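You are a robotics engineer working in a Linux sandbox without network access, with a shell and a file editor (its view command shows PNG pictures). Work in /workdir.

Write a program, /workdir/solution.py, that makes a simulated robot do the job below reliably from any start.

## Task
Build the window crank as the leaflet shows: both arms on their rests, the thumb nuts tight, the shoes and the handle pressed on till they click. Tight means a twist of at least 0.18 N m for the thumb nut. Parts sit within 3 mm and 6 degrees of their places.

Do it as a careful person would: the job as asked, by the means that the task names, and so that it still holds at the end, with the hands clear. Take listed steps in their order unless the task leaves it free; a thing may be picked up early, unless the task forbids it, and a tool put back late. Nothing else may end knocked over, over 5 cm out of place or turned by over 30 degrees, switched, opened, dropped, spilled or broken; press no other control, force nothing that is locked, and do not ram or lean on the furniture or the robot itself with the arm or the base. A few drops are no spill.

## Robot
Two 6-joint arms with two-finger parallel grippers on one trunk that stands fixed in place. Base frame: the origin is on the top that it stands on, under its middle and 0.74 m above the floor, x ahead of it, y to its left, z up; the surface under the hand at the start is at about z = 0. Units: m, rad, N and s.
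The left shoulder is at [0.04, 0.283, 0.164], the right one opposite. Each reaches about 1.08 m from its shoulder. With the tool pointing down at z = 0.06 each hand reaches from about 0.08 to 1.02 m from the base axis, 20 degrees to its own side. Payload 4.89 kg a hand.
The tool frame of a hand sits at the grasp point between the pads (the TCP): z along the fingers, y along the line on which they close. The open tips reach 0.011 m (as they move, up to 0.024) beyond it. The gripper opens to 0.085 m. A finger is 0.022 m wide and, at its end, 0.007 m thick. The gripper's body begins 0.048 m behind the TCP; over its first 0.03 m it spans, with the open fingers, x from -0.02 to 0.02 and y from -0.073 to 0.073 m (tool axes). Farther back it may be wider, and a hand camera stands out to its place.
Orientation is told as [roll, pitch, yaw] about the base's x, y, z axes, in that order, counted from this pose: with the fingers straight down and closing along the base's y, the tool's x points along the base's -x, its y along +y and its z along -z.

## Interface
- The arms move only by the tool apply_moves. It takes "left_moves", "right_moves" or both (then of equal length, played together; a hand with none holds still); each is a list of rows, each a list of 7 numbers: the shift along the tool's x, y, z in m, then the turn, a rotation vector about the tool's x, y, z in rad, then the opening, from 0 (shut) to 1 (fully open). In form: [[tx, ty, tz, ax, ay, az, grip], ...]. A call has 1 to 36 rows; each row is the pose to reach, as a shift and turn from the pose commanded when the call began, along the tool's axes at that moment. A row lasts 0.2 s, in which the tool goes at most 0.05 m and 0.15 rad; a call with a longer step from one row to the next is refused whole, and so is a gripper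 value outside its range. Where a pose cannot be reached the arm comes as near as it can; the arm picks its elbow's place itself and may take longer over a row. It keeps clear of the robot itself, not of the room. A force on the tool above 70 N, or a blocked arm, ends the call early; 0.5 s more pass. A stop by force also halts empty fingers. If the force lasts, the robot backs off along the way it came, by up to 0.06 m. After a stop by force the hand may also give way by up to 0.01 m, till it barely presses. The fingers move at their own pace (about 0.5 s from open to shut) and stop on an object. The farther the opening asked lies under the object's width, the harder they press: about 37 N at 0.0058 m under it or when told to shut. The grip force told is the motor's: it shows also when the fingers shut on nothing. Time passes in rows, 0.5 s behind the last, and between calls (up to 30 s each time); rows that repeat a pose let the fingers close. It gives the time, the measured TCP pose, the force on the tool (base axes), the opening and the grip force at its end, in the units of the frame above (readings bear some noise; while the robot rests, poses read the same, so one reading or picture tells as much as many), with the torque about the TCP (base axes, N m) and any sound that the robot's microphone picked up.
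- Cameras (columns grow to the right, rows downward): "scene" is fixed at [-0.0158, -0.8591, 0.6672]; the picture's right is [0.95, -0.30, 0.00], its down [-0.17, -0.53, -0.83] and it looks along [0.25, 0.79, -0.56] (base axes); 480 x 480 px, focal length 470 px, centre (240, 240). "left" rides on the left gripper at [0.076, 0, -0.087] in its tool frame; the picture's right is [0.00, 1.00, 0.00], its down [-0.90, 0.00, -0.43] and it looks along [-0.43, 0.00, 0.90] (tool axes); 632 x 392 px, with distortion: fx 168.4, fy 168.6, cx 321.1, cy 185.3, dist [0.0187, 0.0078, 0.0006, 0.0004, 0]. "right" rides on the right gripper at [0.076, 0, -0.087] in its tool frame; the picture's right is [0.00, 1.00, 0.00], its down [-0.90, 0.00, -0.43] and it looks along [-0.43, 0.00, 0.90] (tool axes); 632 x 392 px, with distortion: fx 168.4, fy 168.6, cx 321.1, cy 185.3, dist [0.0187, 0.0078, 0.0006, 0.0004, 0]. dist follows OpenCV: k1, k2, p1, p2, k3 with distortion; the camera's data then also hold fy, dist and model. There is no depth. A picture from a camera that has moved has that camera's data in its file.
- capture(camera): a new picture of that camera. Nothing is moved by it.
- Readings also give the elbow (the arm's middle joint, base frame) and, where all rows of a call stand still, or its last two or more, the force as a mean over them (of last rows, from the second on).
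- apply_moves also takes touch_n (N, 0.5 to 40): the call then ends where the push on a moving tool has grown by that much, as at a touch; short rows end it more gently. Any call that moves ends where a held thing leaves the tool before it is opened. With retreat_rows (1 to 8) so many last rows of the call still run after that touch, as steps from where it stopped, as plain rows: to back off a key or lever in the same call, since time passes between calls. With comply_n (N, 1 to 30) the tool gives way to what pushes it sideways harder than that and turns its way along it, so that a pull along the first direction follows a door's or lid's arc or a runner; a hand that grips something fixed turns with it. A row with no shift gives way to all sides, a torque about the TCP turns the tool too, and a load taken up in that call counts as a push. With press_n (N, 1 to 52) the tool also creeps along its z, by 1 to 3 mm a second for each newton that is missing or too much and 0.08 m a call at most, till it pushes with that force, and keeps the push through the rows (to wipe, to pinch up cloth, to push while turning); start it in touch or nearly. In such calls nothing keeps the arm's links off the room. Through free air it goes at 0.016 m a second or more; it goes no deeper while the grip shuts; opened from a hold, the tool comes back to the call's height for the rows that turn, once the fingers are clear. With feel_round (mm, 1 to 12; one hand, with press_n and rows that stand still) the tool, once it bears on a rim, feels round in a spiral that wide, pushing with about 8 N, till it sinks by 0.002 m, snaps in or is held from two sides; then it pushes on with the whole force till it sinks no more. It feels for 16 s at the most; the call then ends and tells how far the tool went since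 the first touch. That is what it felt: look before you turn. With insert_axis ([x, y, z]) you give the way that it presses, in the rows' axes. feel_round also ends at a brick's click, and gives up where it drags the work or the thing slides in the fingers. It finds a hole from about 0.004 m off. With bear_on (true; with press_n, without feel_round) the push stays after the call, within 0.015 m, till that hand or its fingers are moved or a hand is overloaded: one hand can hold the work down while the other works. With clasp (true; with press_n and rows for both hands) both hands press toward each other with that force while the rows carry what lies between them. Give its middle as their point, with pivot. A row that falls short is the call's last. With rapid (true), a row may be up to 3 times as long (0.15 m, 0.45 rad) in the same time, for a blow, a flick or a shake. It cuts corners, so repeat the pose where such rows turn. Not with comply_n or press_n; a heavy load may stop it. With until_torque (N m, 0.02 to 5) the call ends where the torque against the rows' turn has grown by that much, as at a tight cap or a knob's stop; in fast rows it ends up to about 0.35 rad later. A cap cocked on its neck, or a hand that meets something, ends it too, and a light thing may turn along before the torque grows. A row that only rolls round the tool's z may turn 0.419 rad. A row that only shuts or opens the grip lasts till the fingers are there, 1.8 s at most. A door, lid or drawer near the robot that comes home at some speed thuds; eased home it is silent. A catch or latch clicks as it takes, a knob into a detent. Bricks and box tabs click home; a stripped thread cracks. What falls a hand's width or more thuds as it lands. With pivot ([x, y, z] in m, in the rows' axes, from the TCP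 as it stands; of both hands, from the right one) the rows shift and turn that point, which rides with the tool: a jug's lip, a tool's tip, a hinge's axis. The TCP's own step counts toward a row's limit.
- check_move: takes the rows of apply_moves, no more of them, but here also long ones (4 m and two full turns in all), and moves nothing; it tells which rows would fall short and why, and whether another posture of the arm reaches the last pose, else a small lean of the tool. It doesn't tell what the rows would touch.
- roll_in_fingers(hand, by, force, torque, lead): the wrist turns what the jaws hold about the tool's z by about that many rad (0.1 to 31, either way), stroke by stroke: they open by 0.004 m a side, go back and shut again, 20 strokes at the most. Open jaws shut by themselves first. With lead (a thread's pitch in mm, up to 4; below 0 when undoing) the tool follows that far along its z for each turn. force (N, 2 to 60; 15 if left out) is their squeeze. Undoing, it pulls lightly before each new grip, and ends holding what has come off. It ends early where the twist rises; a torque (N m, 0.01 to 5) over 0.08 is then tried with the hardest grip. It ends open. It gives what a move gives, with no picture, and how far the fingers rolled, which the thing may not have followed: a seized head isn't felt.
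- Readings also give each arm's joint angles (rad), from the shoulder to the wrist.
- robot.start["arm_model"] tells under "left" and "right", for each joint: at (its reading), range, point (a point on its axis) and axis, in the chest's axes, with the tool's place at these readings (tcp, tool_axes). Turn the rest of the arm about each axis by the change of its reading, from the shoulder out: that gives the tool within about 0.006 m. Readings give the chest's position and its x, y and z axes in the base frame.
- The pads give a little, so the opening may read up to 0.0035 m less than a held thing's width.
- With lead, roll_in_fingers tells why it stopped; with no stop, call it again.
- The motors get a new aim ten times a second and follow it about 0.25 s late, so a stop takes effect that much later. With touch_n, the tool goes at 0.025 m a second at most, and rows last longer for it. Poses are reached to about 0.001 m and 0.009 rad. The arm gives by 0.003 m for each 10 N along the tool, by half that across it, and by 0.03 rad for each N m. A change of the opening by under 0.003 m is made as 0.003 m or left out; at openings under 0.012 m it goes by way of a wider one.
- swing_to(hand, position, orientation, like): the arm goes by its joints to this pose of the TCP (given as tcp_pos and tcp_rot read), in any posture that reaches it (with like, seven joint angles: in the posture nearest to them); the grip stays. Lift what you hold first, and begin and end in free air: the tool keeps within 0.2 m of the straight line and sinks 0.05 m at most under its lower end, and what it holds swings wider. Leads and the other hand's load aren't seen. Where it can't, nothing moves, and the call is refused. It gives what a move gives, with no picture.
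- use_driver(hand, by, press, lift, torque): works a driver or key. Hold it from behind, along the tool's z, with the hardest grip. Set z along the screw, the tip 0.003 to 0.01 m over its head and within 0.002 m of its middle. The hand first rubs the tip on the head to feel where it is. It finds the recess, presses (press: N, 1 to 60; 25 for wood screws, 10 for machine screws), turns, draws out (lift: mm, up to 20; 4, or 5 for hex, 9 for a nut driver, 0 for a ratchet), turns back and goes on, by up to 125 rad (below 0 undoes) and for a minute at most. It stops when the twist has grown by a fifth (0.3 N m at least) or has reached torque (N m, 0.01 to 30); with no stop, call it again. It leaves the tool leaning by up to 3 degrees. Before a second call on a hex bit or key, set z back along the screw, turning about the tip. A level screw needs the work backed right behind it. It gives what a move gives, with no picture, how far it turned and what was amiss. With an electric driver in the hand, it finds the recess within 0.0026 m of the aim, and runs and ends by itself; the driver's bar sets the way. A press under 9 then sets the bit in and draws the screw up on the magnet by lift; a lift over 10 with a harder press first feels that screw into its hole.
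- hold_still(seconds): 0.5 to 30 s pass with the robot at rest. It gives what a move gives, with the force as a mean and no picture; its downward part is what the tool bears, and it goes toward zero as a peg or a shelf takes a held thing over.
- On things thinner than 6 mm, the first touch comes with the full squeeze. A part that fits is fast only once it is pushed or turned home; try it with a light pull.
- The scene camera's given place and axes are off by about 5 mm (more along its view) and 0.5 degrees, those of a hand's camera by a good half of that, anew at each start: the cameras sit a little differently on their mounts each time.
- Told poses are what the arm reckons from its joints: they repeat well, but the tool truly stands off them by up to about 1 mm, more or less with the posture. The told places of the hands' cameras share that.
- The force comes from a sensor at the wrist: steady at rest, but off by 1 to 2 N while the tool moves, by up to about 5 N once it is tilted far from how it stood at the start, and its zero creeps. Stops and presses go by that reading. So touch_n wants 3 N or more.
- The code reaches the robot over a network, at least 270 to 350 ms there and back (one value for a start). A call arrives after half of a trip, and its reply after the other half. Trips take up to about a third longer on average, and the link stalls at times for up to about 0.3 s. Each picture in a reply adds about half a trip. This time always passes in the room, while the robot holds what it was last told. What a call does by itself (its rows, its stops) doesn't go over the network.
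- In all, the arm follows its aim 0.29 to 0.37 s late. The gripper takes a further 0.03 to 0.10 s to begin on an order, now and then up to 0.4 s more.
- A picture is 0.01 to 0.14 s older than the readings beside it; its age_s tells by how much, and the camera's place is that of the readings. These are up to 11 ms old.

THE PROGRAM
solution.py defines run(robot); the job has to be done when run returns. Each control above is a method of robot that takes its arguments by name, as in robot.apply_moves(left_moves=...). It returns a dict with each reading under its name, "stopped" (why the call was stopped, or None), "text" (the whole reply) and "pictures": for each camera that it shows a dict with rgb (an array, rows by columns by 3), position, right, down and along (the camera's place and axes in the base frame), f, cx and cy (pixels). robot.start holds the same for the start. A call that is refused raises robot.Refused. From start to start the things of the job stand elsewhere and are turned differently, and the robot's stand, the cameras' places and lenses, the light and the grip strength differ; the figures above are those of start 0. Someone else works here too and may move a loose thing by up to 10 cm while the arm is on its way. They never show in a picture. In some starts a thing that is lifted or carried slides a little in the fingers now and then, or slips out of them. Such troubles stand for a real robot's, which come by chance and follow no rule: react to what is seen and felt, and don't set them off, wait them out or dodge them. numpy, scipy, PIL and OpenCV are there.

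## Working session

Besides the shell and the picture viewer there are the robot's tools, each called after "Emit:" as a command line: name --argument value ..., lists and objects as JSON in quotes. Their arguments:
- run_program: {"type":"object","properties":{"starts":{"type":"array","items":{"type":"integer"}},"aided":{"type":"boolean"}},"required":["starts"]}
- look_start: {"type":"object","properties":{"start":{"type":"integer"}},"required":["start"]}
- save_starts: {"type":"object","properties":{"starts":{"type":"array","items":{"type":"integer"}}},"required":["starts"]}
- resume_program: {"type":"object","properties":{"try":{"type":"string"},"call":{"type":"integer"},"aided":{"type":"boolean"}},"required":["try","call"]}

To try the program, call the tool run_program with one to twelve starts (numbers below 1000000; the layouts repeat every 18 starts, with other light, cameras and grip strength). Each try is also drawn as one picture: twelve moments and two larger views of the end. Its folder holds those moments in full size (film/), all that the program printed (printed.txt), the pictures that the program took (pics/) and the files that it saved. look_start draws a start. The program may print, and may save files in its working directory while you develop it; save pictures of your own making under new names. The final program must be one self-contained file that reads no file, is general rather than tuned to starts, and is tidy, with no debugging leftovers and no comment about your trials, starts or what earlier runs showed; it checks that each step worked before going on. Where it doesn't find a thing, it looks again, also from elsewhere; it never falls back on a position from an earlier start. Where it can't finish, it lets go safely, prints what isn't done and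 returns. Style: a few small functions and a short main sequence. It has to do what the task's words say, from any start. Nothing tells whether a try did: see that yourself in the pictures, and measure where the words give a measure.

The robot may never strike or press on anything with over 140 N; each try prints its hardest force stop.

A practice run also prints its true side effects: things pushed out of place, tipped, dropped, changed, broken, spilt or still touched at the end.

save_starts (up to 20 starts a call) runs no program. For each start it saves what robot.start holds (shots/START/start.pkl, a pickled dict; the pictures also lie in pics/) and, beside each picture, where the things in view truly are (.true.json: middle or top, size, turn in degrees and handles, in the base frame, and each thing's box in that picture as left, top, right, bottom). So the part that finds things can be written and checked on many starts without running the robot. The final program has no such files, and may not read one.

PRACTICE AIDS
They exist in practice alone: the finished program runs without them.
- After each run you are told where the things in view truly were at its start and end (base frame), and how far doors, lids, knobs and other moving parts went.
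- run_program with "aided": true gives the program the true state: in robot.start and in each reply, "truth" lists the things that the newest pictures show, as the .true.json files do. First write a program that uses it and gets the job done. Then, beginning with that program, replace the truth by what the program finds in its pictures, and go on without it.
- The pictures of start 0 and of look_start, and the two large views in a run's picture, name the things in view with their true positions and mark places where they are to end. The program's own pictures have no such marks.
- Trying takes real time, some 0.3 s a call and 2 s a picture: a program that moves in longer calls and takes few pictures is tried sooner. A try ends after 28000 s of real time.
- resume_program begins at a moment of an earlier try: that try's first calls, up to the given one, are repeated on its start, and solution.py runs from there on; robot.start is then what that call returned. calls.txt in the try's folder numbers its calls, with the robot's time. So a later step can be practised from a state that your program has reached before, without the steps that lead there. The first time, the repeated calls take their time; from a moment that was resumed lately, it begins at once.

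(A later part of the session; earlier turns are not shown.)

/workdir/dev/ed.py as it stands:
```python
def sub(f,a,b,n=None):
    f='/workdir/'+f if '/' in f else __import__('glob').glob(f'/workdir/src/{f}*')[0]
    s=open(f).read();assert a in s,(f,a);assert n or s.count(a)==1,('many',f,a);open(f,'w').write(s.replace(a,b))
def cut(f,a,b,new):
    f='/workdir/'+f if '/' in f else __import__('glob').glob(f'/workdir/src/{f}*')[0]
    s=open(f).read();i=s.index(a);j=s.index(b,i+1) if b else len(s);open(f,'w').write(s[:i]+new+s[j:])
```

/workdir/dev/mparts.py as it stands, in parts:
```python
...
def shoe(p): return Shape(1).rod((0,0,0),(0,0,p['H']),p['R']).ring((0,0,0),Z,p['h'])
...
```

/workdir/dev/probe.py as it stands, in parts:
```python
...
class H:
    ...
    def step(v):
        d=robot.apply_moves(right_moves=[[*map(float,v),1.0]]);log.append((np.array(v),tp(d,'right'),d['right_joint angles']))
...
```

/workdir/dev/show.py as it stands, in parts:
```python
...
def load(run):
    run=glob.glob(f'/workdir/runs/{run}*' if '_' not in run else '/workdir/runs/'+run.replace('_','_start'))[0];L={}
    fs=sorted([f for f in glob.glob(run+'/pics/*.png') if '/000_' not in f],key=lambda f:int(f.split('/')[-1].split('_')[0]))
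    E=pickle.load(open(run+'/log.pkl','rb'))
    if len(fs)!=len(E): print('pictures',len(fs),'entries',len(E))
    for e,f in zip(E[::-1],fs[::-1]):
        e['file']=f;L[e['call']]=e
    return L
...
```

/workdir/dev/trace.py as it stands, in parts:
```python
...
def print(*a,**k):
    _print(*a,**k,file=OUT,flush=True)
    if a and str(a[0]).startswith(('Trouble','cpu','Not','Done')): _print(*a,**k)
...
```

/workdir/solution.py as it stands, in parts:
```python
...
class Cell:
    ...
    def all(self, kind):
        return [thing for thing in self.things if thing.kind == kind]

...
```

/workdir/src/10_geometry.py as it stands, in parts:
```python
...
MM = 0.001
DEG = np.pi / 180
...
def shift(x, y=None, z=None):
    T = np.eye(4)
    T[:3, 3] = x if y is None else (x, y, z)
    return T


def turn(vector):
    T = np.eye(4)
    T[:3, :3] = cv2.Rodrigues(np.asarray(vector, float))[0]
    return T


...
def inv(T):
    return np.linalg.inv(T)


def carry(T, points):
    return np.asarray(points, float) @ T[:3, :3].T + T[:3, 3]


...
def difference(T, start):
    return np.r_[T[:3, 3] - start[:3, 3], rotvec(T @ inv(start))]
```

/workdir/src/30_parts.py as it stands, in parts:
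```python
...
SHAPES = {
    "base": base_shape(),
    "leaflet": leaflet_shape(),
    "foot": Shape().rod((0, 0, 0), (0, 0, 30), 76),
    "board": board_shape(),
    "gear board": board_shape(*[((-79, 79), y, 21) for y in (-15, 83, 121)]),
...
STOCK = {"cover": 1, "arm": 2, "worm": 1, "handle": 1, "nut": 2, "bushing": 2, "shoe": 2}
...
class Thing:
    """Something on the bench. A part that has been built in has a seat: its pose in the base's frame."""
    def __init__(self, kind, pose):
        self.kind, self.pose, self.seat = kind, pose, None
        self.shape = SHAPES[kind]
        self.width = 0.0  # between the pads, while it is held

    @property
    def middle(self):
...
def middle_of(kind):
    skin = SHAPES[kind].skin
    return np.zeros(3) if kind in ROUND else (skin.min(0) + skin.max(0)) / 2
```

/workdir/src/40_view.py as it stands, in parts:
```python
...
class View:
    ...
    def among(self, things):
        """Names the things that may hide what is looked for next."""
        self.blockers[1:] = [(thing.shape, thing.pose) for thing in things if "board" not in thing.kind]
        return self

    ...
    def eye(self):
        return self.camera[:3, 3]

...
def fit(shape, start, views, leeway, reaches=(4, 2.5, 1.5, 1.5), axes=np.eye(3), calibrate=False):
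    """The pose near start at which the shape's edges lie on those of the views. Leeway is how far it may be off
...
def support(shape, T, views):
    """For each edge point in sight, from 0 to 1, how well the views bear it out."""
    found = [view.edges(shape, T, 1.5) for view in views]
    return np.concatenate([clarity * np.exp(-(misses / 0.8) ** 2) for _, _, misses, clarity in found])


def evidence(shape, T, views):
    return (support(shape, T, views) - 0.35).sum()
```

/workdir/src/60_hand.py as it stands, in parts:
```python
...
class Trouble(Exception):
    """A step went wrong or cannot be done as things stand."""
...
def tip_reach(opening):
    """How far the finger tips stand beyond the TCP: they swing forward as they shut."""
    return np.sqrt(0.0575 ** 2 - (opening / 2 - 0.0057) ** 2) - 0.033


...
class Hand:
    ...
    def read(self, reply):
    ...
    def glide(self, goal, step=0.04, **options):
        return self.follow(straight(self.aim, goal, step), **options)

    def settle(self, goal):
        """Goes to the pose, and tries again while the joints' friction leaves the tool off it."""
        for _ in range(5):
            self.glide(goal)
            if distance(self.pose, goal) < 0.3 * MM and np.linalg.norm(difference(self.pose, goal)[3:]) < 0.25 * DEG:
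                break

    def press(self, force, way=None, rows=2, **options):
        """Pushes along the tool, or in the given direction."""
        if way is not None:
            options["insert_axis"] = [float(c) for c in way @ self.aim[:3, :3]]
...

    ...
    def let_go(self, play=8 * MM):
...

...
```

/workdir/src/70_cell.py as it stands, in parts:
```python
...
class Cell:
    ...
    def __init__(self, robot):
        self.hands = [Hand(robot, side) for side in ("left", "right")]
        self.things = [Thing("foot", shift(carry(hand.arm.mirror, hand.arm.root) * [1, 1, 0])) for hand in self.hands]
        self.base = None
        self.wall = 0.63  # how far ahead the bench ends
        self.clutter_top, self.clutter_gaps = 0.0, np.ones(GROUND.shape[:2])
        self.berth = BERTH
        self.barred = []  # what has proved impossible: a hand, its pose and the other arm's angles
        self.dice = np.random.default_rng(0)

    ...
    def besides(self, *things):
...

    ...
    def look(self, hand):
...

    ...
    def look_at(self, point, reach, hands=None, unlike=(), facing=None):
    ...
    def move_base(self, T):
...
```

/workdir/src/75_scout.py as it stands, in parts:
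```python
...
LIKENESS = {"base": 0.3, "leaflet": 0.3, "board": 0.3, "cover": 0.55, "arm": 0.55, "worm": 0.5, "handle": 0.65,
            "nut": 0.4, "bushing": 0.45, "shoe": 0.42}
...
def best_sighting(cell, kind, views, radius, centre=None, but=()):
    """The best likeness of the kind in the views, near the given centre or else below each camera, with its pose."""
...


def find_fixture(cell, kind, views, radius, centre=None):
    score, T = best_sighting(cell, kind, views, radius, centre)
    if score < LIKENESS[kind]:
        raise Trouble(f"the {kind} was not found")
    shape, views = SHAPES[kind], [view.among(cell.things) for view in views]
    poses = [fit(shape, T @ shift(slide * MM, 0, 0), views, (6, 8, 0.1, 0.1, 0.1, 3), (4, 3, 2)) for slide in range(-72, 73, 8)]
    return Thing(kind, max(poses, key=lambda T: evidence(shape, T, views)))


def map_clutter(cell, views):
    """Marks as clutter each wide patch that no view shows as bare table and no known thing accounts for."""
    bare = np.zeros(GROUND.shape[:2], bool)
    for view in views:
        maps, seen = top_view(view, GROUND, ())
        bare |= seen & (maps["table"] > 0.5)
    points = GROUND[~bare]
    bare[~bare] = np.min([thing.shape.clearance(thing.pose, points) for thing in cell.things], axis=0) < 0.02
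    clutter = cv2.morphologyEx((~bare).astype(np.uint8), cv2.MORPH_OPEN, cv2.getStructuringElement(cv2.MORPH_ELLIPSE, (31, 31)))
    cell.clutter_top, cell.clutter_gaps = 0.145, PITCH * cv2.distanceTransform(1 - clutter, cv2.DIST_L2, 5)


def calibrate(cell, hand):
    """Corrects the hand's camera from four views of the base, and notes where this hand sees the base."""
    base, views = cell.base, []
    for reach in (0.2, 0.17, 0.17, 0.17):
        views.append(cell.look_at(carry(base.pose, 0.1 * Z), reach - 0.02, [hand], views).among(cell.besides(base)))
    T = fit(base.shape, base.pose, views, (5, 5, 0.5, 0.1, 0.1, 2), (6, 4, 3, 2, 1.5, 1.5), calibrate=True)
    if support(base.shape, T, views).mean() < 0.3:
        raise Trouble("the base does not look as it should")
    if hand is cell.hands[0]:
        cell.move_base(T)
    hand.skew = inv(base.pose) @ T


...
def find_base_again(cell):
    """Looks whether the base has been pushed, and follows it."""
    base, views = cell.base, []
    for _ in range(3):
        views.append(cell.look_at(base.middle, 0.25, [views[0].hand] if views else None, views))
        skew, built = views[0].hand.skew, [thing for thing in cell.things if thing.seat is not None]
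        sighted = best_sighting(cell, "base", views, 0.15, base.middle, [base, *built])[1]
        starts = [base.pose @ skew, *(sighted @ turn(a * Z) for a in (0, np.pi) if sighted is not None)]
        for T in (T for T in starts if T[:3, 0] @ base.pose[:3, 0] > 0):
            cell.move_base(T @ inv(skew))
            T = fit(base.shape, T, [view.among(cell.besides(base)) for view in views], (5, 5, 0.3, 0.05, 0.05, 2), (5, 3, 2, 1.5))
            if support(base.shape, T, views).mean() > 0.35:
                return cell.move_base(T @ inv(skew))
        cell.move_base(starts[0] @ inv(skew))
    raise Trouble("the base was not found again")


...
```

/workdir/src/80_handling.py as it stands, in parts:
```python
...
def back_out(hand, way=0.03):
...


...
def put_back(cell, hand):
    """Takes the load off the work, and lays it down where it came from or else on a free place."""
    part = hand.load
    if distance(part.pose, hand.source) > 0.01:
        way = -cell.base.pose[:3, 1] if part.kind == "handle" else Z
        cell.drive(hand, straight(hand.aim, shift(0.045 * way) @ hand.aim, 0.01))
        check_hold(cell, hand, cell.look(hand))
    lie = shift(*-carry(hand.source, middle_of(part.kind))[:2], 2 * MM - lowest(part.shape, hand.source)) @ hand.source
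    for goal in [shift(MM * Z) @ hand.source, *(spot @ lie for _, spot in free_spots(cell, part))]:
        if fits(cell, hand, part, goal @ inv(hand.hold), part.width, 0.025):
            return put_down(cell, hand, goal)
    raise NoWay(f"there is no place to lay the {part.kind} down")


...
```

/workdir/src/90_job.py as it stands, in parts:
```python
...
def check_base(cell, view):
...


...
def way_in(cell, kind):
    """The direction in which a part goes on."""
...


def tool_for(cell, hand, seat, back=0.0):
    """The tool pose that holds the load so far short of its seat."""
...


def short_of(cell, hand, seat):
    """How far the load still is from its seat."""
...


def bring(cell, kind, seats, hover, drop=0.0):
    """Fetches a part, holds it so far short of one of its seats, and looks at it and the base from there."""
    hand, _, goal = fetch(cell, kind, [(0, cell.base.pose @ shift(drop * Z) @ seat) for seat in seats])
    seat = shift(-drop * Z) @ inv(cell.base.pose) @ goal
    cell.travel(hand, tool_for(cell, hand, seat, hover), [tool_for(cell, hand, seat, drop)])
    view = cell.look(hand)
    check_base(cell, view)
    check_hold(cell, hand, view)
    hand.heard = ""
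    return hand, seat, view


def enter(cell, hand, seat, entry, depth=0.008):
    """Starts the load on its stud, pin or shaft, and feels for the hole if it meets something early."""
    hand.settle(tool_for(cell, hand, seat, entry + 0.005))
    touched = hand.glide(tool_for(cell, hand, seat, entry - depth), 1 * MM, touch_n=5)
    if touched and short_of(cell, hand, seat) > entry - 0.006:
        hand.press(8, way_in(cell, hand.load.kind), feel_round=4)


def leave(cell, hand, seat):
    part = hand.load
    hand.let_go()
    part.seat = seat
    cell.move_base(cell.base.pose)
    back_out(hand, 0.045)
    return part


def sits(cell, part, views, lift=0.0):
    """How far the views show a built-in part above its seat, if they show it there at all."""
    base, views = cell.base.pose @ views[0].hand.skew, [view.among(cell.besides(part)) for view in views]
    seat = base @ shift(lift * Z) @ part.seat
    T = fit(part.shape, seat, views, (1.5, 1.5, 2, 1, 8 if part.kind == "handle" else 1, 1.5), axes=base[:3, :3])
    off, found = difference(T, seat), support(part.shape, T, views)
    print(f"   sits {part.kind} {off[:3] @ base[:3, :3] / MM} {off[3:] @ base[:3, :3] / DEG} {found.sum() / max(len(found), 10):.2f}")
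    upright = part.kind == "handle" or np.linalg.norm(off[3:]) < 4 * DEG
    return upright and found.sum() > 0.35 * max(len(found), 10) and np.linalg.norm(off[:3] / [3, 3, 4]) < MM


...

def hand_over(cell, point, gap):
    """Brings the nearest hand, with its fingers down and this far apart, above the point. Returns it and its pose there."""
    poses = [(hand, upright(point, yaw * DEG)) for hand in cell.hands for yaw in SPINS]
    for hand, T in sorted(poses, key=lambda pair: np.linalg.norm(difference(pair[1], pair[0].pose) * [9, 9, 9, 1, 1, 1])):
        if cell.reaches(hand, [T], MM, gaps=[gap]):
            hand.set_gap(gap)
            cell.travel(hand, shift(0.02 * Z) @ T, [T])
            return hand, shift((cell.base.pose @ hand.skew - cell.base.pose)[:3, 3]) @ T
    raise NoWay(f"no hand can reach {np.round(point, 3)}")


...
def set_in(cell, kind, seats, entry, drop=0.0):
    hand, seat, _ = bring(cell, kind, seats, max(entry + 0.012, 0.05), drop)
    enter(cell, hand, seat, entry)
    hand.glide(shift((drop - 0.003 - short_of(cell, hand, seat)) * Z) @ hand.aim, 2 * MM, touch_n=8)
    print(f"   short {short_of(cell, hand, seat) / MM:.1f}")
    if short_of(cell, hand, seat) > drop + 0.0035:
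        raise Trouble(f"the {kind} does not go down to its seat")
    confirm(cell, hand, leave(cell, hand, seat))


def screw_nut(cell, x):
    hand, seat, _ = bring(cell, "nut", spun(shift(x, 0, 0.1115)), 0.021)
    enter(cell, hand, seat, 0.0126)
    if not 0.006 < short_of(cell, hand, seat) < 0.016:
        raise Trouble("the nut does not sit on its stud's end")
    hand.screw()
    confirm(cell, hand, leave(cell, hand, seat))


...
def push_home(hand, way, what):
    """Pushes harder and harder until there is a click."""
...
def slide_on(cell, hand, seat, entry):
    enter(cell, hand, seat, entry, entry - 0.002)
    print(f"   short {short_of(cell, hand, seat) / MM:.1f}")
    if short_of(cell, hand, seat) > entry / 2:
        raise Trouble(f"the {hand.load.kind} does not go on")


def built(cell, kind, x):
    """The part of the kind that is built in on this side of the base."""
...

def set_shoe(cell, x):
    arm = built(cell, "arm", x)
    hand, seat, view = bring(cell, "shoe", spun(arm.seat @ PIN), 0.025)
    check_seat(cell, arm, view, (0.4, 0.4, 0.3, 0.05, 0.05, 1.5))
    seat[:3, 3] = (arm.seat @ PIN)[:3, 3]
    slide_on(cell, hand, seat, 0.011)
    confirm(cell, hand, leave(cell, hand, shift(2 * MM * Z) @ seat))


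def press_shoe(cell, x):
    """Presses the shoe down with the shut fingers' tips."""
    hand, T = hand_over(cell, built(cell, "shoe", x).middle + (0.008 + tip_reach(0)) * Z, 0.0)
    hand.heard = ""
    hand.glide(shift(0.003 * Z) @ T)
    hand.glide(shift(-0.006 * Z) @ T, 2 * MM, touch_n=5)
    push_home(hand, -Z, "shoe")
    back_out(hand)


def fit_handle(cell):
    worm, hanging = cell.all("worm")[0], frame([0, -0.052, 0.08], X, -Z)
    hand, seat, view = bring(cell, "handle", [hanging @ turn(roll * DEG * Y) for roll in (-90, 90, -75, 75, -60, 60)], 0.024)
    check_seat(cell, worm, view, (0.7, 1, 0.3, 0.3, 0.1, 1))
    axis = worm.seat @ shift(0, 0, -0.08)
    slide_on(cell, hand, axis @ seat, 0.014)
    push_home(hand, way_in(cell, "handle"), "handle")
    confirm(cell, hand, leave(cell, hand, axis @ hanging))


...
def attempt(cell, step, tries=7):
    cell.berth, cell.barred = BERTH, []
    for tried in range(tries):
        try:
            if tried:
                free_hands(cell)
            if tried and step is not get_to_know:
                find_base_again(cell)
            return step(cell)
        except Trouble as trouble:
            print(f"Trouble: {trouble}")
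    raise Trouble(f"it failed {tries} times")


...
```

```bash
cd /workdir; python3 - <<'E'
exec(open('dev/ed.py').read())
cut('75','def find_fixture','def map_clutter','''def fit_lengthwise(shape, T, views, span):
    """The best fit from starts that are slid by up to span mm along a long thing, whose edges say little about that."""
    poses = [fit(shape, T @ shift(slide * MM, 0, 0), views, (6, 8, 0.1, 0.1, 0.1, 3), (4, 3, 2)) for slide in range(-span, span + 1, 8)]
    return max(poses, key=lambda T: evidence(shape, T, views))


def find_fixture(cell, kind, views, radius, centre=None):
    score, T = best_sighting(cell, kind, views, radius, centre)
    if score < LIKENESS[kind]:
        raise Trouble(f"the {kind} was not found")
    return Thing(kind, fit_lengthwise(SHAPES[kind], T, [view.among(cell.things) for view in views], 72))


''')
sub('75',"""    T = fit(base.shape, base.pose, views, (5, 5, 0.5, 0.1, 0.1, 2), (6, 4, 3, 2, 1.5, 1.5), calibrate=True)
""","""    T = fit_lengthwise(base.shape, base.pose, views, 24)
    T = fit(base.shape, T, views, (5, 5, 0.5, 0.1, 0.1, 2), (6, 4, 3, 2, 1.5, 1.5), calibrate=True)
""")
sub('75',"""            T = fit(base.shape, T, [view.among(cell.besides(base)) for view in views], (5, 5, 0.3, 0.05, 0.05, 2), (5, 3, 2, 1.5))
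""","""            T = fit_lengthwise(base.shape, T, [view.among(cell.besides(base)) for view in views], 24)
            T = fit(base.shape, T, views, (2, 2, 0.3, 0.05, 0.05, 1), (2, 1.5))
""")
cut('90','def enter(','def leave(','''def enter(cell, hand, seat, entry, depth=0.008, early=0.006):
    """Starts the load on its stud, pin or shaft, and feels for the hole if it meets something early.
    Returns how far the load is from its seat then."""
    hand.settle(tool_for(cell, hand, seat, entry + 0.005))
    touched = hand.glide(tool_for(cell, hand, seat, entry - depth), 1 * MM, touch_n=5)
    if touched and short_of(cell, hand, seat) > entry - early:
        hand.press(8, way_in(cell, hand.load.kind), feel_round=4)
    print(f"   entered {short_of(cell, hand, seat) / MM:.1f}")
    return short_of(cell, hand, seat)


''')
cut('90','def sits(','def hand_over(','''def sits(cell, part, views):
    """Whether the views show a built-in part on its seat. The handle may hang at any angle, a nut stand higher."""
    base, views = cell.base.pose @ views[0].hand.skew, [view.among(cell.besides(part)) for view in views]
    plays = {"handle": [turn(a * DEG * Y) for a in range(-40, 41, 8)], "nut": [shift(0, 0, z * MM) for z in (-2, 1, 4, 7)]}
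    seats = [base @ part.seat @ play for play in plays.get(part.kind, [np.eye(4)])]
    leeway = (1.5, 1.5, 2, 1, 4 if part.kind == "handle" else 1, 1.5)
    T, seat = max(((fit(part.shape, seat, views, leeway, axes=base[:3, :3]), seat) for seat in seats),
                  key=lambda pair: evidence(part.shape, pair[0], views))
    off, found = difference(T, seat), support(part.shape, T, views)
    print(f"   sits {part.kind} {off[:3] @ base[:3, :3] / MM} {off[3:] @ base[:3, :3] / DEG} {found.sum() / max(len(found), 10):.2f}")
    upright = part.kind == "handle" or np.linalg.norm(off[3:]) < 4 * DEG
    if not (upright and found.sum() > 0.34 * max(len(found), 10) and np.linalg.norm(off[:3] / [3, 3, 4]) < MM):
        return False
    part.seat = inv(base) @ seat
    return True


def confirm(cell, part, hand=None):
    """Raises Trouble unless the part is seen on its seat, from where the hand is or else from other sides."""
    views = []
    for _ in range(3):
        hands = [view.hand for view in views[:1]]
        views.append(cell.look(hand) if hand and not views else cell.look_at(part.middle, 0.15, hands, views))
        check_base(cell, views[-1])
        if sits(cell, part, views[-2:]):
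            return cell.move_base(cell.base.pose)
    part.seat = None
    raise Trouble(f"the {part.kind} is not on its seat")


def came_home(cell):
    """Whether the part that left the fingers above its seat has ended on it after all."""
    part, seat = cell.placing or (None, None)
    cell.placing = None
    if not part or np.linalg.norm((carry(cell.base.pose @ seat, middle_of(part.kind)) - part.middle)[:2]) > 0.04:
        return False
    part.seat = seat
    cell.move_base(cell.base.pose)
    try:
        confirm(cell, part)
    except Trouble:
        part.seat = None
    return part.seat is not None


''')
sub('90',"""    hand.heard = ""
    return hand, seat, view""","""    hand.heard = ""
    if kind != "handle":
        cell.placing = hand.load, seat
    return hand, seat, view""")
sub('90',"""    part = hand.load
    hand.let_go()
    part.seat = seat
    cell.move_base(cell.base.pose)
    back_out(hand, 0.045)
    return part
""","""    \"\"\"Lets the load go on its seat, and makes sure that it is there.\"\"\"
    part = hand.load
    hand.let_go()
    part.seat, part.clicked, cell.placing = seat, "snap" in hand.heard, (part, seat)
    cell.move_base(cell.base.pose)
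    back_out(hand, 0.045)
    confirm(cell, part, hand)
""")
sub('90',"confirm(cell, hand, leave(cell, hand, seat))","leave(cell, hand, seat)",2)
sub('90',"confirm(cell, hand, leave(cell, hand, shift(2 * MM * Z) @ seat))","leave(cell, hand, shift(2 * MM * Z) @ seat)")
sub('90',"confirm(cell, hand, leave(cell, hand, axis @ hanging))","leave(cell, hand, axis @ hanging)")
sub('90',"""    enter(cell, hand, seat, 0.0126)
    if not 0.006 < short_of(cell, hand, seat) < 0.016:
""","""    if not 0.003 < enter(cell, hand, seat, 0.0126, 0.011, 0.002) < 0.0115:
""")
sub('90',"""    enter(cell, hand, seat, entry, entry - 0.002)
    print(f"   short {short_of(cell, hand, seat) / MM:.1f}")
    if short_of(cell, hand, seat) > entry / 2:
""","""    if enter(cell, hand, seat, entry, entry - 0.002) > entry / 2:
""")
sub('90',"""    hand, T = hand_over(cell, built(cell, "shoe", x).middle + (0.008 + tip_reach(0)) * Z, 0.0)
""","""    shoe = built(cell, "shoe", x)
    if shoe.clicked:
        return
    hand, T = hand_over(cell, shoe.middle + (0.008 + tip_reach(0)) * Z, 0.0)
""")
sub('90',"""    push_home(hand, -Z, "shoe")
""","""    push_home(hand, -Z, "shoe")
    shoe.clicked = True
""")
sub('90',"cell.berth, cell.barred = BERTH, []","cell.berth, cell.barred, cell.placing = BERTH, [], None")
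sub('90',"""            return step(cell)
""","""            return came_home(cell) or step(cell)
""")
sub('30',"        self.width = 0.0  # between the pads, while it is held\n","        self.width = 0.0  # between the pads, while it is held\n        self.clicked = False\n")
sub('70',"        self.berth = BERTH\n","        self.placing = None  # the part that is being built in, and its seat\n        self.berth = BERTH\n")
E
grep -n "seat is not None" src/*.py; ./mk
```

```text
src/70_cell.py:196:            if thing.seat is not None:
src/75_scout.py:131:        skew, built = views[0].hand.skew, [thing for thing in cell.things if thing.seat is not None]
src/90_job.py:116:    return part.seat is not None
src/90_job.py:184:    return next(part for part in cell.all(kind) if part.seat is not None and part.seat[0, 3] * x > 0)
RESUME=None
STOP=99
```

```bash
cd /workdir; python3 - <<'E'
exec(open('dev/ed.py').read())
sub('90',"for z in (-2, 1, 4, 7)]","for z in (0, 4, 8)]")
cut('90','def came_home(','def hand_over(','''def came_home(cell):
    """Whether the part that left the fingers above its seat has ended on it after all."""
    part, seat = cell.placing
    cell.things = cell.besides(part)
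    if len(cell.all(part.kind)) == STOCK[part.kind]:
        return False
    cell.things.append(part)
    if np.linalg.norm((carry(cell.base.pose @ seat, middle_of(part.kind)) - part.middle)[:2]) < 0.04:
        part.pose, part.seat = cell.base.pose @ seat, seat
        try:
            confirm(cell, part)
        except Trouble:
            part.seat = None
    return part.seat is not None


''')
sub('90',"            return came_home(cell) or step(cell)\n","            if not (cell.placing and came_home(cell)):\n                step(cell)\n            return\n")
E
./mk
```

```text
RESUME=None
STOP=99
```

Emit:
run_program --starts '[80,82,84,85,86,87,88,89,83,79]' --aided true

```text
start 80: the program ran to its end; ended at 1692 s after 686 calls; force stops 0; side effects: none; picture: runs/029_start80/film.png
truly, at the start (base frame, m): crank operator base middle [0.329, 0.023, 0.056], turned -90.0 degrees; bushing middle [0.169, 0.406, 0.011], turned -86.0 degrees; gear arm middle [0.373, 0.37, 0.028], turned 180.0 degrees; bushing middle [0.187, 0.327, 0.015], turned 133.0 degrees; gear arm middle [0.373, 0.28, 0.028], turned 180.0 degrees; worm shaft middle [0.403, -0.267, 0.025], turned -97.0 degrees; gear cover middle [0.322, -0.384, 0.018], turned -1.0 degrees; slide shoe middle [0.274, 0.425, 0.007], turned 43.0 degrees; thumb nut middle [0.409, -0.32, 0.018], turned -20.0 degrees; slide shoe middle [0.164, 0.272, 0.009], turned 76.0 degrees; thumb nut middle [0.397, -0.188, 0.009], turned -173.0 degrees; crank handle middle [0.212, -0.293, 0.019], turned -28.0 degrees; leaflet middle [0.59, 0.02, 0.133], turned -90.0 degrees; gear parts board middle [0.33, 0.325, 0.011], turned -90.0 degrees; faucet body middle [0.4, 0.69, 0.071], turned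 -90.0 degrees; worm parts board middle [0.323, -0.307, 0.013], turned -97.0 degrees
truly, at the end (base frame, m): crank operator base middle [0.329, 0.023, 0.056], turned -90.0 degrees; bushing middle [0.169, 0.406, 0.011], turned -86.0 degrees; gear arm middle [0.373, 0.37, 0.028], turned -180.0 degrees; bushing middle [0.329, 0.055, 0.072], turned 29.0 degrees; gear arm middle [0.373, 0.28, 0.028], turned -180.0 degrees; worm shaft middle [0.315, 0.023, 0.08], turned -90.0 degrees; slide shoe middle [0.274, 0.425, 0.007], turned 43.0 degrees; slide shoe middle [0.164, 0.272, 0.009], turned 76.0 degrees; gear parts board middle [0.33, 0.325, 0.011], turned -90.0 degrees; faucet body middle [0.4, 0.69, 0.071], turned -90.0 degrees
Trouble: no bushing could be made out from close by
Trouble: no bushing could be made out from close by
Trouble: no bushing could be made out from close by
Trouble: no bushing could be made out from close by
Trouble: no bushing could be made out from close by
Trouble: no bushing could be made out from close by
Trouble: no bushing could be made out from close by
FAILED 3 Trouble('it failed 7 times') 
cpu 171 calls 686

start 82: the program ran to its end; ended at 1542 s after 593 calls; force stops 0; side effects: none; picture: runs/029_start82/film.png
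truly, at the start (base frame, m): crank operator base middle [0.371, -0.082, 0.056], turned -91.0 degrees; bushing middle [0.19, 0.123, 0.011], turned -180.0 degrees; gear arm middle [0.371, 0.266, 0.028], turned -180.0 degrees; bushing middle [0.167, 0.312, 0.011], turned -112.0 degrees; gear arm middle [0.371, 0.176, 0.028], turned -180.0 degrees; worm shaft middle [0.405, -0.335, 0.025], turned -90.0 degrees; gear cover middle [0.305, -0.385, 0.018], turned -90.0 degrees; slide shoe middle [0.271, 0.329, 0.007], turned 134.0 degrees; thumb nut middle [0.237, -0.491, 0.009], turned 44.0 degrees; slide shoe middle [0.259, 0.229, 0.016], turned -151.0 degrees; thumb nut middle [0.376, -0.491, 0.009], turned -116.0 degrees; crank handle middle [0.219, -0.386, 0.019], turned -20.0 degrees; leaflet middle [0.594, -0.088, 0.133], turned -91.0 degrees; gear parts board middle [0.328, 0.22, 0.011], turned -90.0 degrees; worm parts board middle [0.33, -0.385, 0.013], turned -90.0 degrees; faucet body middle [0.4, 0.59, 0.071], turned -90.0 degrees
truly, at the end (base frame, m): crank operator base middle [0.372, -0.083, 0.056], turned -91.0 degrees; gear arm middle [0.371, -0.17, 0.085], turned -91.0 degrees; gear arm middle [0.374, 0.006, 0.085], turned 88.0 degrees; worm shaft middle [0.357, -0.082, 0.08], turned -91.0 degrees; gear cover middle [0.373, -0.082, 0.092], turned -91.0 degrees; slide shoe middle [0.37, -0.238, 0.089], turned 74.0 degrees; thumb nut middle [0.371, -0.114, 0.109], turned 123.0 degrees; slide shoe middle [0.376, 0.074, 0.089], turned -152.0 degrees; thumb nut middle [0.372, -0.051, 0.109], turned -23.0 degrees; crank handle middle [0.297, -0.082, 0.053], turned -91.0 degrees; leaflet middle [0.594, -0.088, 0.133], turned -91.0 degrees; worm parts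 board middle [0.33, -0.385, 0.013], turned -90.0 degrees; gear parts board middle [0.328, 0.22, 0.011], turned -90.0 degrees
Trouble: the cover does not go down to its seat
Trouble: the left hand was stopped on its way: stopped in row 34 (left hand): the arm was blocked; the commanded pose is now the measured one
judge arm2 arm1 wor1 cov1 sho3 nut1 sho2 nut1 han0
cpu 105 calls 593

start 84: the program ran to its end; ended at 1919 s after 768 calls; force stops 0; side effects: none; picture: runs/029_start84/film.png
truly, at the start (base frame, m): crank operator base middle [0.417, 0.03, 0.056], turned -89.0 degrees; bushing middle [0.291, 0.39, 0.015], turned -110.0 degrees; gear arm middle [0.423, 0.421, 0.028], turned -170.0 degrees; bushing middle [0.17, 0.3, 0.006], turned 70.0 degrees; gear arm middle [0.439, 0.332, 0.028], turned -170.0 degrees; worm shaft middle [0.405, -0.235, 0.025], turned -90.0 degrees; gear cover middle [0.312, -0.321, 0.018], turned 93.0 degrees; slide shoe middle [0.304, 0.222, 0.007], turned 30.0 degrees; thumb nut middle [0.441, -0.175, 0.013], turned 90.0 degrees; slide shoe middle [0.263, 0.342, 0.016], turned -65.0 degrees; thumb nut middle [0.486, -0.392, 0.009], turned -152.0 degrees; crank handle middle [0.219, -0.286, 0.019], turned -20.0 degrees; leaflet middle [0.593, 0.019, 0.133], turned -89.0 degrees; gear parts board middle [0.388, 0.369, 0.011], turned -80.0 degrees; worm parts board middle [0.33, -0.285, 0.013], turned -90.0 degrees
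truly, at the end (base frame, m): crank operator base middle [0.415, 0.029, 0.056], turned -88.0 degrees; gear arm middle [0.418, -0.059, 0.085], turned -89.0 degrees; gear arm middle [0.414, 0.117, 0.085], turned 90.0 degrees; worm shaft middle [0.401, 0.028, 0.08], turned -56.0 degrees; gear cover middle [0.416, 0.028, 0.092], turned 91.0 degrees; slide shoe middle [0.414, 0.186, 0.089], turned 16.0 degrees; thumb nut middle [0.415, 0.06, 0.109], turned 148.0 degrees; slide shoe middle [0.42, -0.128, 0.089], turned -108.0 degrees; thumb nut middle [0.416, -0.003, 0.109], turned -112.0 degrees; crank handle middle [0.341, 0.027, 0.053], turned -88.0 degrees; leaflet middle [0.593, 0.019, 0.133], turned -89.0 degrees; worm parts board middle [0.33, -0.285, 0.013], turned -90.0 degrees; gear parts board middle [0.388, 0.369, 0.011], turned -80.0 degrees
Trouble: the cover is no longer where it was
Trouble: the nut does not sit on its stud's end
Trouble: the nut does not sit on its stud's end
Trouble: the nut does not sit on its stud's end
Trouble: the nut does not sit on its stud's end
Trouble: there is no clear way for the right hand
judge arm0 arm2 wor1 cov1 sho5 nut1 sho1 nut1 han1
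cpu 127 calls 768

start 85: the program ran to its end; ended at 1627 s after 686 calls; force stops 0; side effects: none; picture: runs/029_start85/film.png
truly, at the start (base frame, m): crank operator base middle [0.297, -0.338, 0.056], turned -93.0 degrees; bushing middle [0.442, -0.062, 0.006], turned 48.0 degrees; gear arm middle [0.323, 0.02, 0.028], turned -180.0 degrees; bushing middle [0.383, -0.128, 0.006], turned -69.0 degrees; gear arm middle [0.323, -0.07, 0.028], turned -180.0 degrees; worm shaft middle [0.343, -0.597, 0.025], turned -94.0 degrees; gear cover middle [0.126, -0.737, 0.009], turned -15.0 degrees; slide shoe middle [0.121, -0.107, 0.007], turned -20.0 degrees; thumb nut middle [0.371, -0.739, 0.018], turned 6.0 degrees; slide shoe middle [0.134, 0.078, 0.009], turned 15.0 degrees; thumb nut middle [0.395, -0.641, 0.018], turned -144.0 degrees; crank handle middle [0.154, -0.636, 0.019], turned -25.0 degrees; worm parts board middle [0.265, -0.642, 0.013], turned -94.0 degrees; gear parts board middle [0.28, -0.025, 0.011], turned -90.0 degrees; basil pizza slice middle [0.285, -1.1, 0.021], turned -93.0 degrees; leaflet middle [0.541, -0.338, 0.133], turned -89.0 degrees
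truly, at the end (base frame, m): crank operator base middle [0.296, -0.338, 0.056], turned -93.0 degrees; gear arm middle [0.291, -0.427, 0.085], turned -93.0 degrees; gear arm middle [0.301, -0.25, 0.085], turned 87.0 degrees; gear cover middle [0.296, -0.338, 0.092], turned 87.0 degrees; slide shoe middle [0.304, -0.181, 0.089], turned 110.0 degrees; thumb nut middle [0.294, -0.37, 0.109], turned -40.0 degrees; slide shoe middle [0.288, -0.495, 0.089], turned -156.0 degrees; thumb nut middle [0.297, -0.307, 0.109], turned -80.0 degrees; crank handle middle [0.307, -0.659, 0.026], turned 148.0 degrees; worm parts board middle [0.265, -0.644, 0.013], turned -93.0 degrees; leaflet middle [0.541, -0.338, 0.133], turned -89.0 degrees
Trouble: the handle slipped out of the fingers
Trouble: the handle slipped out of the fingers
Trouble: the fingers did not close on the handle
Trouble: the fingers did not close on the handle
Trouble: the handle is no longer where it was
Trouble: the fingers did not close on the handle
Trouble: no handle could be made out from close by
FAILED 15 Trouble('it failed 7 times') 
cpu 128 calls 686

start 86: the program ran to its end; ended at 1629 s after 607 calls; force stops 0; side effects: none; picture: runs/029_start86/film.png
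truly, at the start (base frame, m): crank operator base middle [0.396, 0.03, 0.056], turned -81.0 degrees; bushing middle [0.337, 0.432, 0.006], turned 129.0 degrees; gear arm middle [0.373, 0.37, 0.028], turned 180.0 degrees; bushing middle [0.176, 0.389, 0.011], turned 0.0 degrees; gear arm middle [0.373, 0.28, 0.028], turned 180.0 degrees; worm shaft middle [0.405, -0.235, 0.025], turned -90.0 degrees; gear cover middle [0.419, -0.381, 0.015], turned 86.0 degrees; slide shoe middle [0.27, 0.424, 0.007], turned 157.0 degrees; thumb nut middle [0.328, -0.371, 0.018], turned 114.0 degrees; slide shoe middle [0.218, 0.217, 0.009], turned -163.0 degrees; thumb nut middle [0.266, -0.384, 0.011], turned 0.0 degrees; crank handle middle [0.219, -0.286, 0.019], turned -21.0 degrees; leaflet middle [0.59, 0.017, 0.133], turned -89.0 degrees; gear parts board middle [0.33, 0.325, 0.011], turned -90.0 degrees; worm parts board middle [0.33, -0.285, 0.013], turned -90.0 degrees
truly, at the end (base frame, m): crank operator base middle [0.395, 0.03, 0.056], turned -81.0 degrees; gear arm middle [0.41, -0.056, 0.085], turned -81.0 degrees; gear arm middle [0.381, 0.117, 0.085], turned 99.0 degrees; worm shaft middle [0.381, 0.028, 0.08], turned -69.0 degrees; gear cover middle [0.395, 0.03, 0.092], turned 100.0 degrees; slide shoe middle [0.421, -0.124, 0.089], turned -149.0 degrees; thumb nut middle [0.39, 0.061, 0.109], turned 133.0 degrees; slide shoe middle [0.371, 0.185, 0.089], turned -60.0 degrees; thumb nut middle [0.4, -0.001, 0.109], turned 113.0 degrees; crank handle middle [0.322, 0.018, 0.053], turned -81.0 degrees; leaflet middle [0.59, 0.017, 0.133], turned -89.0 degrees; gear parts board middle [0.33, 0.325, 0.011], turned -90.0 degrees; worm parts board middle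 [0.33, -0.285, 0.013], turned -90.0 degrees
Trouble: the nut slipped out of the fingers
judge arm2 arm0 wor1 cov0 sho2 nut0 sho1 nut0 han1
cpu 117 calls 607

start 87: the program ran to its end; ended at 2338 s after 1056 calls; force stops 0; side effects: none; picture: runs/029_start87/film.png
truly, at the start (base frame, m): crank operator base middle [0.322, -0.071, 0.056], turned -75.0 degrees; bushing middle [0.216, 0.332, 0.006], turned 49.0 degrees; gear arm middle [0.323, 0.27, 0.028], turned -180.0 degrees; bushing middle [0.121, 0.247, 0.006], turned -44.0 degrees; gear arm middle [0.323, 0.18, 0.028], turned -180.0 degrees; worm shaft middle [0.355, -0.335, 0.025], turned -90.0 degrees; gear cover middle [0.257, -0.331, 0.018], turned -96.0 degrees; slide shoe middle [0.219, 0.18, 0.016], turned 32.0 degrees; thumb nut middle [0.44, -0.365, 0.009], turned 37.0 degrees; slide shoe middle [0.125, 0.174, 0.011], turned 79.0 degrees; thumb nut middle [0.257, -0.417, 0.018], turned -180.0 degrees; crank handle middle [0.169, -0.386, 0.019], turned -19.0 degrees; leaflet middle [0.54, -0.08, 0.133], turned -90.0 degrees; gear parts board middle [0.28, 0.225, 0.011], turned -90.0 degrees; worm parts board middle [0.28, -0.385, 0.013], turned -90.0 degrees
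truly, at the end (base frame, m): crank operator base middle [0.321, -0.071, 0.056], turned -75.0 degrees; gear arm middle [0.346, -0.157, 0.085], turned -73.0 degrees; gear arm middle [0.299, 0.014, 0.085], turned 104.0 degrees; worm shaft middle [0.307, -0.075, 0.08], turned -75.0 degrees; gear cover middle [0.321, -0.071, 0.092], turned -75.0 degrees; slide shoe middle [0.282, 0.081, 0.089], turned 17.0 degrees; thumb nut middle [0.313, -0.041, 0.109], turned 57.0 degrees; slide shoe middle [0.366, -0.222, 0.09], turned -120.0 degrees; thumb nut middle [0.329, -0.102, 0.109], turned 158.0 degrees; crank handle middle [0.17, -0.388, 0.019], turned -18.0 degrees; worm parts board middle [0.281, -0.384, 0.013], turned -88.0 degrees; gear parts board middle [0.28, 0.225, 0.011], turned -90.0 degrees; faucet body middle [0.35, 0.59, 0.071], turned -90.0 degrees; olive pizza slice middle [0.2, -0.85, 0.021], turned -90.0 degrees; serving board middle [0.2, -0.85, 0.005], turned -90.0 degrees; pepperoni pizza slice middle [0.115, -0.85, 0.021], turned -87.0 degrees
Trouble: the base is no longer where it was
Trouble: the fingers did not close on the bushing
Trouble: the base is no longer where it was
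Trouble: the base is no longer where it was
Trouble: the base is no longer where it was
Trouble: no loose shoe was found
Trouble: no loose shoe was found
Trouble: no loose shoe was found
Trouble: no loose shoe was found
Trouble: no loose shoe was found
Trouble: no loose shoe was found
FAILED 13 Trouble('it failed 7 times') 
cpu 198 calls 1056

start 88: the program ran to its end; ended at 1495 s after 581 calls; force stops 0; side effects: none; picture: runs/029_start88/film.png
truly, at the start (base frame, m): crank operator base middle [0.364, -0.02, 0.056], turned -93.0 degrees; bushing middle [0.204, 0.164, 0.006], turned -114.0 degrees; gear arm middle [0.373, 0.32, 0.028], turned 180.0 degrees; bushing middle [0.178, 0.361, 0.011], turned 88.0 degrees; gear arm middle [0.373, 0.23, 0.028], turned 180.0 degrees; worm shaft middle [0.386, -0.274, 0.025], turned -87.0 degrees; gear cover middle [0.199, -0.438, 0.013], turned 8.0 degrees; slide shoe middle [0.223, 0.218, 0.016], turned -150.0 degrees; thumb nut middle [0.41, -0.308, 0.018], turned -79.0 degrees; slide shoe middle [0.176, 0.236, 0.007], turned 146.0 degrees; thumb nut middle [0.276, -0.293, 0.018], turned -122.0 degrees; crank handle middle [0.203, -0.335, 0.019], turned -17.0 degrees; leaflet middle [0.594, -0.015, 0.133], turned -90.0 degrees; worm parts board middle [0.314, -0.329, 0.013], turned -87.0 degrees; gear parts board middle [0.33, 0.275, 0.011], turned -90.0 degrees; faucet body middle [0.4, 0.64, 0.071], turned -90.0 degrees
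truly, at the end (base frame, m): crank operator base middle [0.365, -0.018, 0.056], turned -93.0 degrees; gear arm middle [0.36, -0.105, 0.085], turned -93.0 degrees; gear arm middle [0.369, 0.071, 0.085], turned 87.0 degrees; worm shaft middle [0.35, -0.017, 0.08], turned -92.0 degrees; gear cover middle [0.365, -0.017, 0.092], turned -93.0 degrees; slide shoe middle [0.372, 0.139, 0.089], turned -167.0 degrees; thumb nut middle [0.363, -0.049, 0.109], turned 123.0 degrees; slide shoe middle [0.357, -0.174, 0.089], turned -36.0 degrees; thumb nut middle [0.366, 0.014, 0.109], turned -105.0 degrees; crank handle middle [0.291, -0.011, 0.054], turned -93.0 degrees; leaflet middle [0.594, -0.015, 0.133], turned -90.0 degrees; gear parts board middle [0.33, 0.275, 0.011], turned -90.0 degrees; worm parts board middle [0.314, -0.328, 0.013], turned -87.0 degrees
Trouble: the worm slipped out of the fingers
judge arm1 arm1 wor0 cov1 sho1 nut1 sho2 nut1 han3
cpu 104 calls 581

start 89: the program ran to its end; ended at 1452 s after 614 calls; force stops 0; side effects: none; picture: runs/029_start89/film.png
truly, at the start (base frame, m): crank operator base middle [0.336, 0.015, 0.056], turned -115.0 degrees; bushing middle [0.25, 0.263, 0.015], turned 1.0 degrees; gear arm middle [0.338, 0.4, 0.028], turned -169.0 degrees; bushing middle [0.169, 0.307, 0.015], turned -154.0 degrees; gear arm middle [0.356, 0.312, 0.028], turned -169.0 degrees; worm shaft middle [0.389, -0.233, 0.025], turned -91.0 degrees; gear cover middle [0.468, -0.331, 0.015], turned -4.0 degrees; slide shoe middle [0.243, 0.345, 0.016], turned -147.0 degrees; thumb nut middle [0.46, -0.392, 0.009], turned -176.0 degrees; slide shoe middle [0.213, 0.225, 0.007], turned -167.0 degrees; thumb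 nut middle [0.332, -0.363, 0.018], turned 175.0 degrees; crank handle middle [0.202, -0.282, 0.019], turned -21.0 degrees; leaflet middle [0.581, -0.05, 0.133], turned -89.0 degrees; gear parts board middle [0.304, 0.348, 0.011], turned -79.0 degrees; worm parts board middle [0.313, -0.283, 0.013], turned -91.0 degrees
truly, at the end (base frame, m): crank operator base middle [0.341, 0.011, 0.056], turned -114.0 degrees; gear arm middle [0.305, -0.069, 0.085], turned -114.0 degrees; gear arm middle [0.377, 0.092, 0.085], turned 66.0 degrees; worm shaft middle [0.328, 0.018, 0.08], turned -114.0 degrees; gear cover middle [0.341, 0.011, 0.092], turned 66.0 degrees; slide shoe middle [0.277, -0.131, 0.089], turned 151.0 degrees; thumb nut middle [0.328, -0.017, 0.109], turned -119.0 degrees; slide shoe middle [0.405, 0.155, 0.089], turned 78.0 degrees; thumb nut middle [0.354, 0.04, 0.109], turned -156.0 degrees; crank handle middle [0.273, 0.041, 0.053], turned -114.0 degrees; leaflet middle [0.581, -0.05, 0.133], turned -89.0 degrees; worm parts board middle [0.313, -0.282, 0.013], turned -91.0 degrees; gear parts board middle [0.304, 0.348, 0.011], turned -79.0 degrees
Trouble: the shoe did not click
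Trouble: the shoe did not click
Trouble: the shoe did not click
Trouble: the shoe did not click
Trouble: the shoe did not click
Trouble: the shoe did not click
judge arm1 arm0 wor1 cov0 sho2 nut1 sho0 nut0 han1
cpu 92 calls 614

start 83: the program ran to its end; ended at 1413 s after 540 calls; force stops 0; side effects: none; picture: runs/029_start83/film.png
truly, at the start (base frame, m): crank operator base middle [0.386, -0.065, 0.056], turned -87.0 degrees; bushing middle [0.247, 0.181, 0.015], turned 57.0 degrees; gear arm middle [0.373, 0.27, 0.028], turned 180.0 degrees; bushing middle [0.263, 0.333, 0.006], turned -40.0 degrees; gear arm middle [0.373, 0.18, 0.028], turned 180.0 degrees; worm shaft middle [0.402, -0.346, 0.025], turned -91.0 degrees; gear cover middle [0.324, -0.441, 0.018], turned -118.0 degrees; slide shoe middle [0.188, 0.174, 0.016], turned 110.0 degrees; thumb nut middle [0.22, -0.315, 0.018], turned -89.0 degrees; thumb nut middle [0.33, -0.295, 0.012], turned -36.0 degrees; crank handle middle [0.215, -0.392, 0.019], turned -21.0 degrees; leaflet middle [0.59, -0.08, 0.133], turned -90.0 degrees; worm parts board middle [0.326, -0.394, 0.013], turned -91.0 degrees; gear parts board middle [0.33, 0.225, 0.011], turned -90.0 degrees
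truly, at the end (base frame, m): crank operator base middle [0.384, -0.065, 0.056], turned -87.0 degrees; gear arm middle [0.389, -0.152, 0.085], turned -87.0 degrees; gear arm middle [0.382, 0.024, 0.085], turned 91.0 degrees; worm shaft middle [0.37, -0.065, 0.08], turned -87.0 degrees; gear cover middle [0.385, -0.065, 0.092], turned 93.0 degrees; slide shoe middle [0.38, 0.092, 0.089], turned 113.0 degrees; thumb nut middle [0.386, -0.096, 0.109], turned -95.0 degrees; slide shoe middle [0.393, -0.221, 0.089], turned -38.0 degrees; thumb nut middle [0.383, -0.033, 0.109], turned -48.0 degrees; crank handle middle [0.31, -0.07, 0.053], turned -87.0 degrees; leaflet middle [0.59, -0.08, 0.133], turned -90.0 degrees; gear parts board middle [0.33, 0.225, 0.011], turned -90.0 degrees; worm parts board middle [0.326, -0.395, 0.013], turned -91.0 degrees
judge arm1 arm3 wor1 cov1 sho4 nut1 sho2 nut1 han1
cpu 93 calls 540

start 79: the program ran to its end; ended at 1641 s after 629 calls; force stops 0; side effects: none; picture: runs/029_start79/film.png
truly, at the start (base frame, m): crank operator base middle [0.351, -0.076, 0.056], turned -85.0 degrees; bushing middle [0.267, 0.157, 0.015], turned -8.0 degrees; gear arm middle [0.373, 0.27, 0.028], turned 180.0 degrees; bushing middle [0.182, 0.329, 0.006], turned -93.0 degrees; gear arm middle [0.373, 0.18, 0.028], turned 180.0 degrees; worm shaft middle [0.405, -0.335, 0.025], turned -90.0 degrees; gear cover middle [0.305, -0.385, 0.018], turned -90.0 degrees; thumb nut middle [0.491, -0.347, 0.009], turned -131.0 degrees; thumb nut middle [0.206, -0.274, 0.013], turned 9.0 degrees; crank handle middle [0.219, -0.386, 0.019], turned -20.0 degrees; leaflet middle [0.588, -0.062, 0.133], turned -90.0 degrees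; gear parts board middle [0.33, 0.225, 0.011], turned -90.0 degrees; worm parts board middle [0.33, -0.385, 0.013], turned -90.0 degrees
truly, at the end (base frame, m): crank operator base middle [0.35, -0.076, 0.056], turned -85.0 degrees; gear arm middle [0.357, -0.163, 0.085], turned -86.0 degrees; gear arm middle [0.345, 0.011, 0.085], turned 93.0 degrees; worm shaft middle [0.336, -0.078, 0.08], turned -85.0 degrees; gear cover middle [0.351, -0.076, 0.092], turned -86.0 degrees; slide shoe middle [0.341, 0.08, 0.089], turned 51.0 degrees; thumb nut middle [0.353, -0.107, 0.109], turned -119.0 degrees; slide shoe middle [0.363, -0.231, 0.089], turned 42.0 degrees; thumb nut middle [0.348, -0.045, 0.109], turned -113.0 degrees; crank handle middle [0.276, -0.082, 0.053], turned -85.0 degrees; leaflet middle [0.588, -0.062, 0.133], turned -90.0 degrees; gear parts board middle [0.33, 0.225, 0.011], turned -90.0 degrees; worm parts board middle [0.33, -0.385, 0.013], turned -90.0 degrees
Trouble: the arm slipped out of the fingers
Trouble: the cover does not go down to its seat
judge arm1 arm3 wor1 cov1 sho5 nut0 sho3 nut1 han1
cpu 110 calls 629
```

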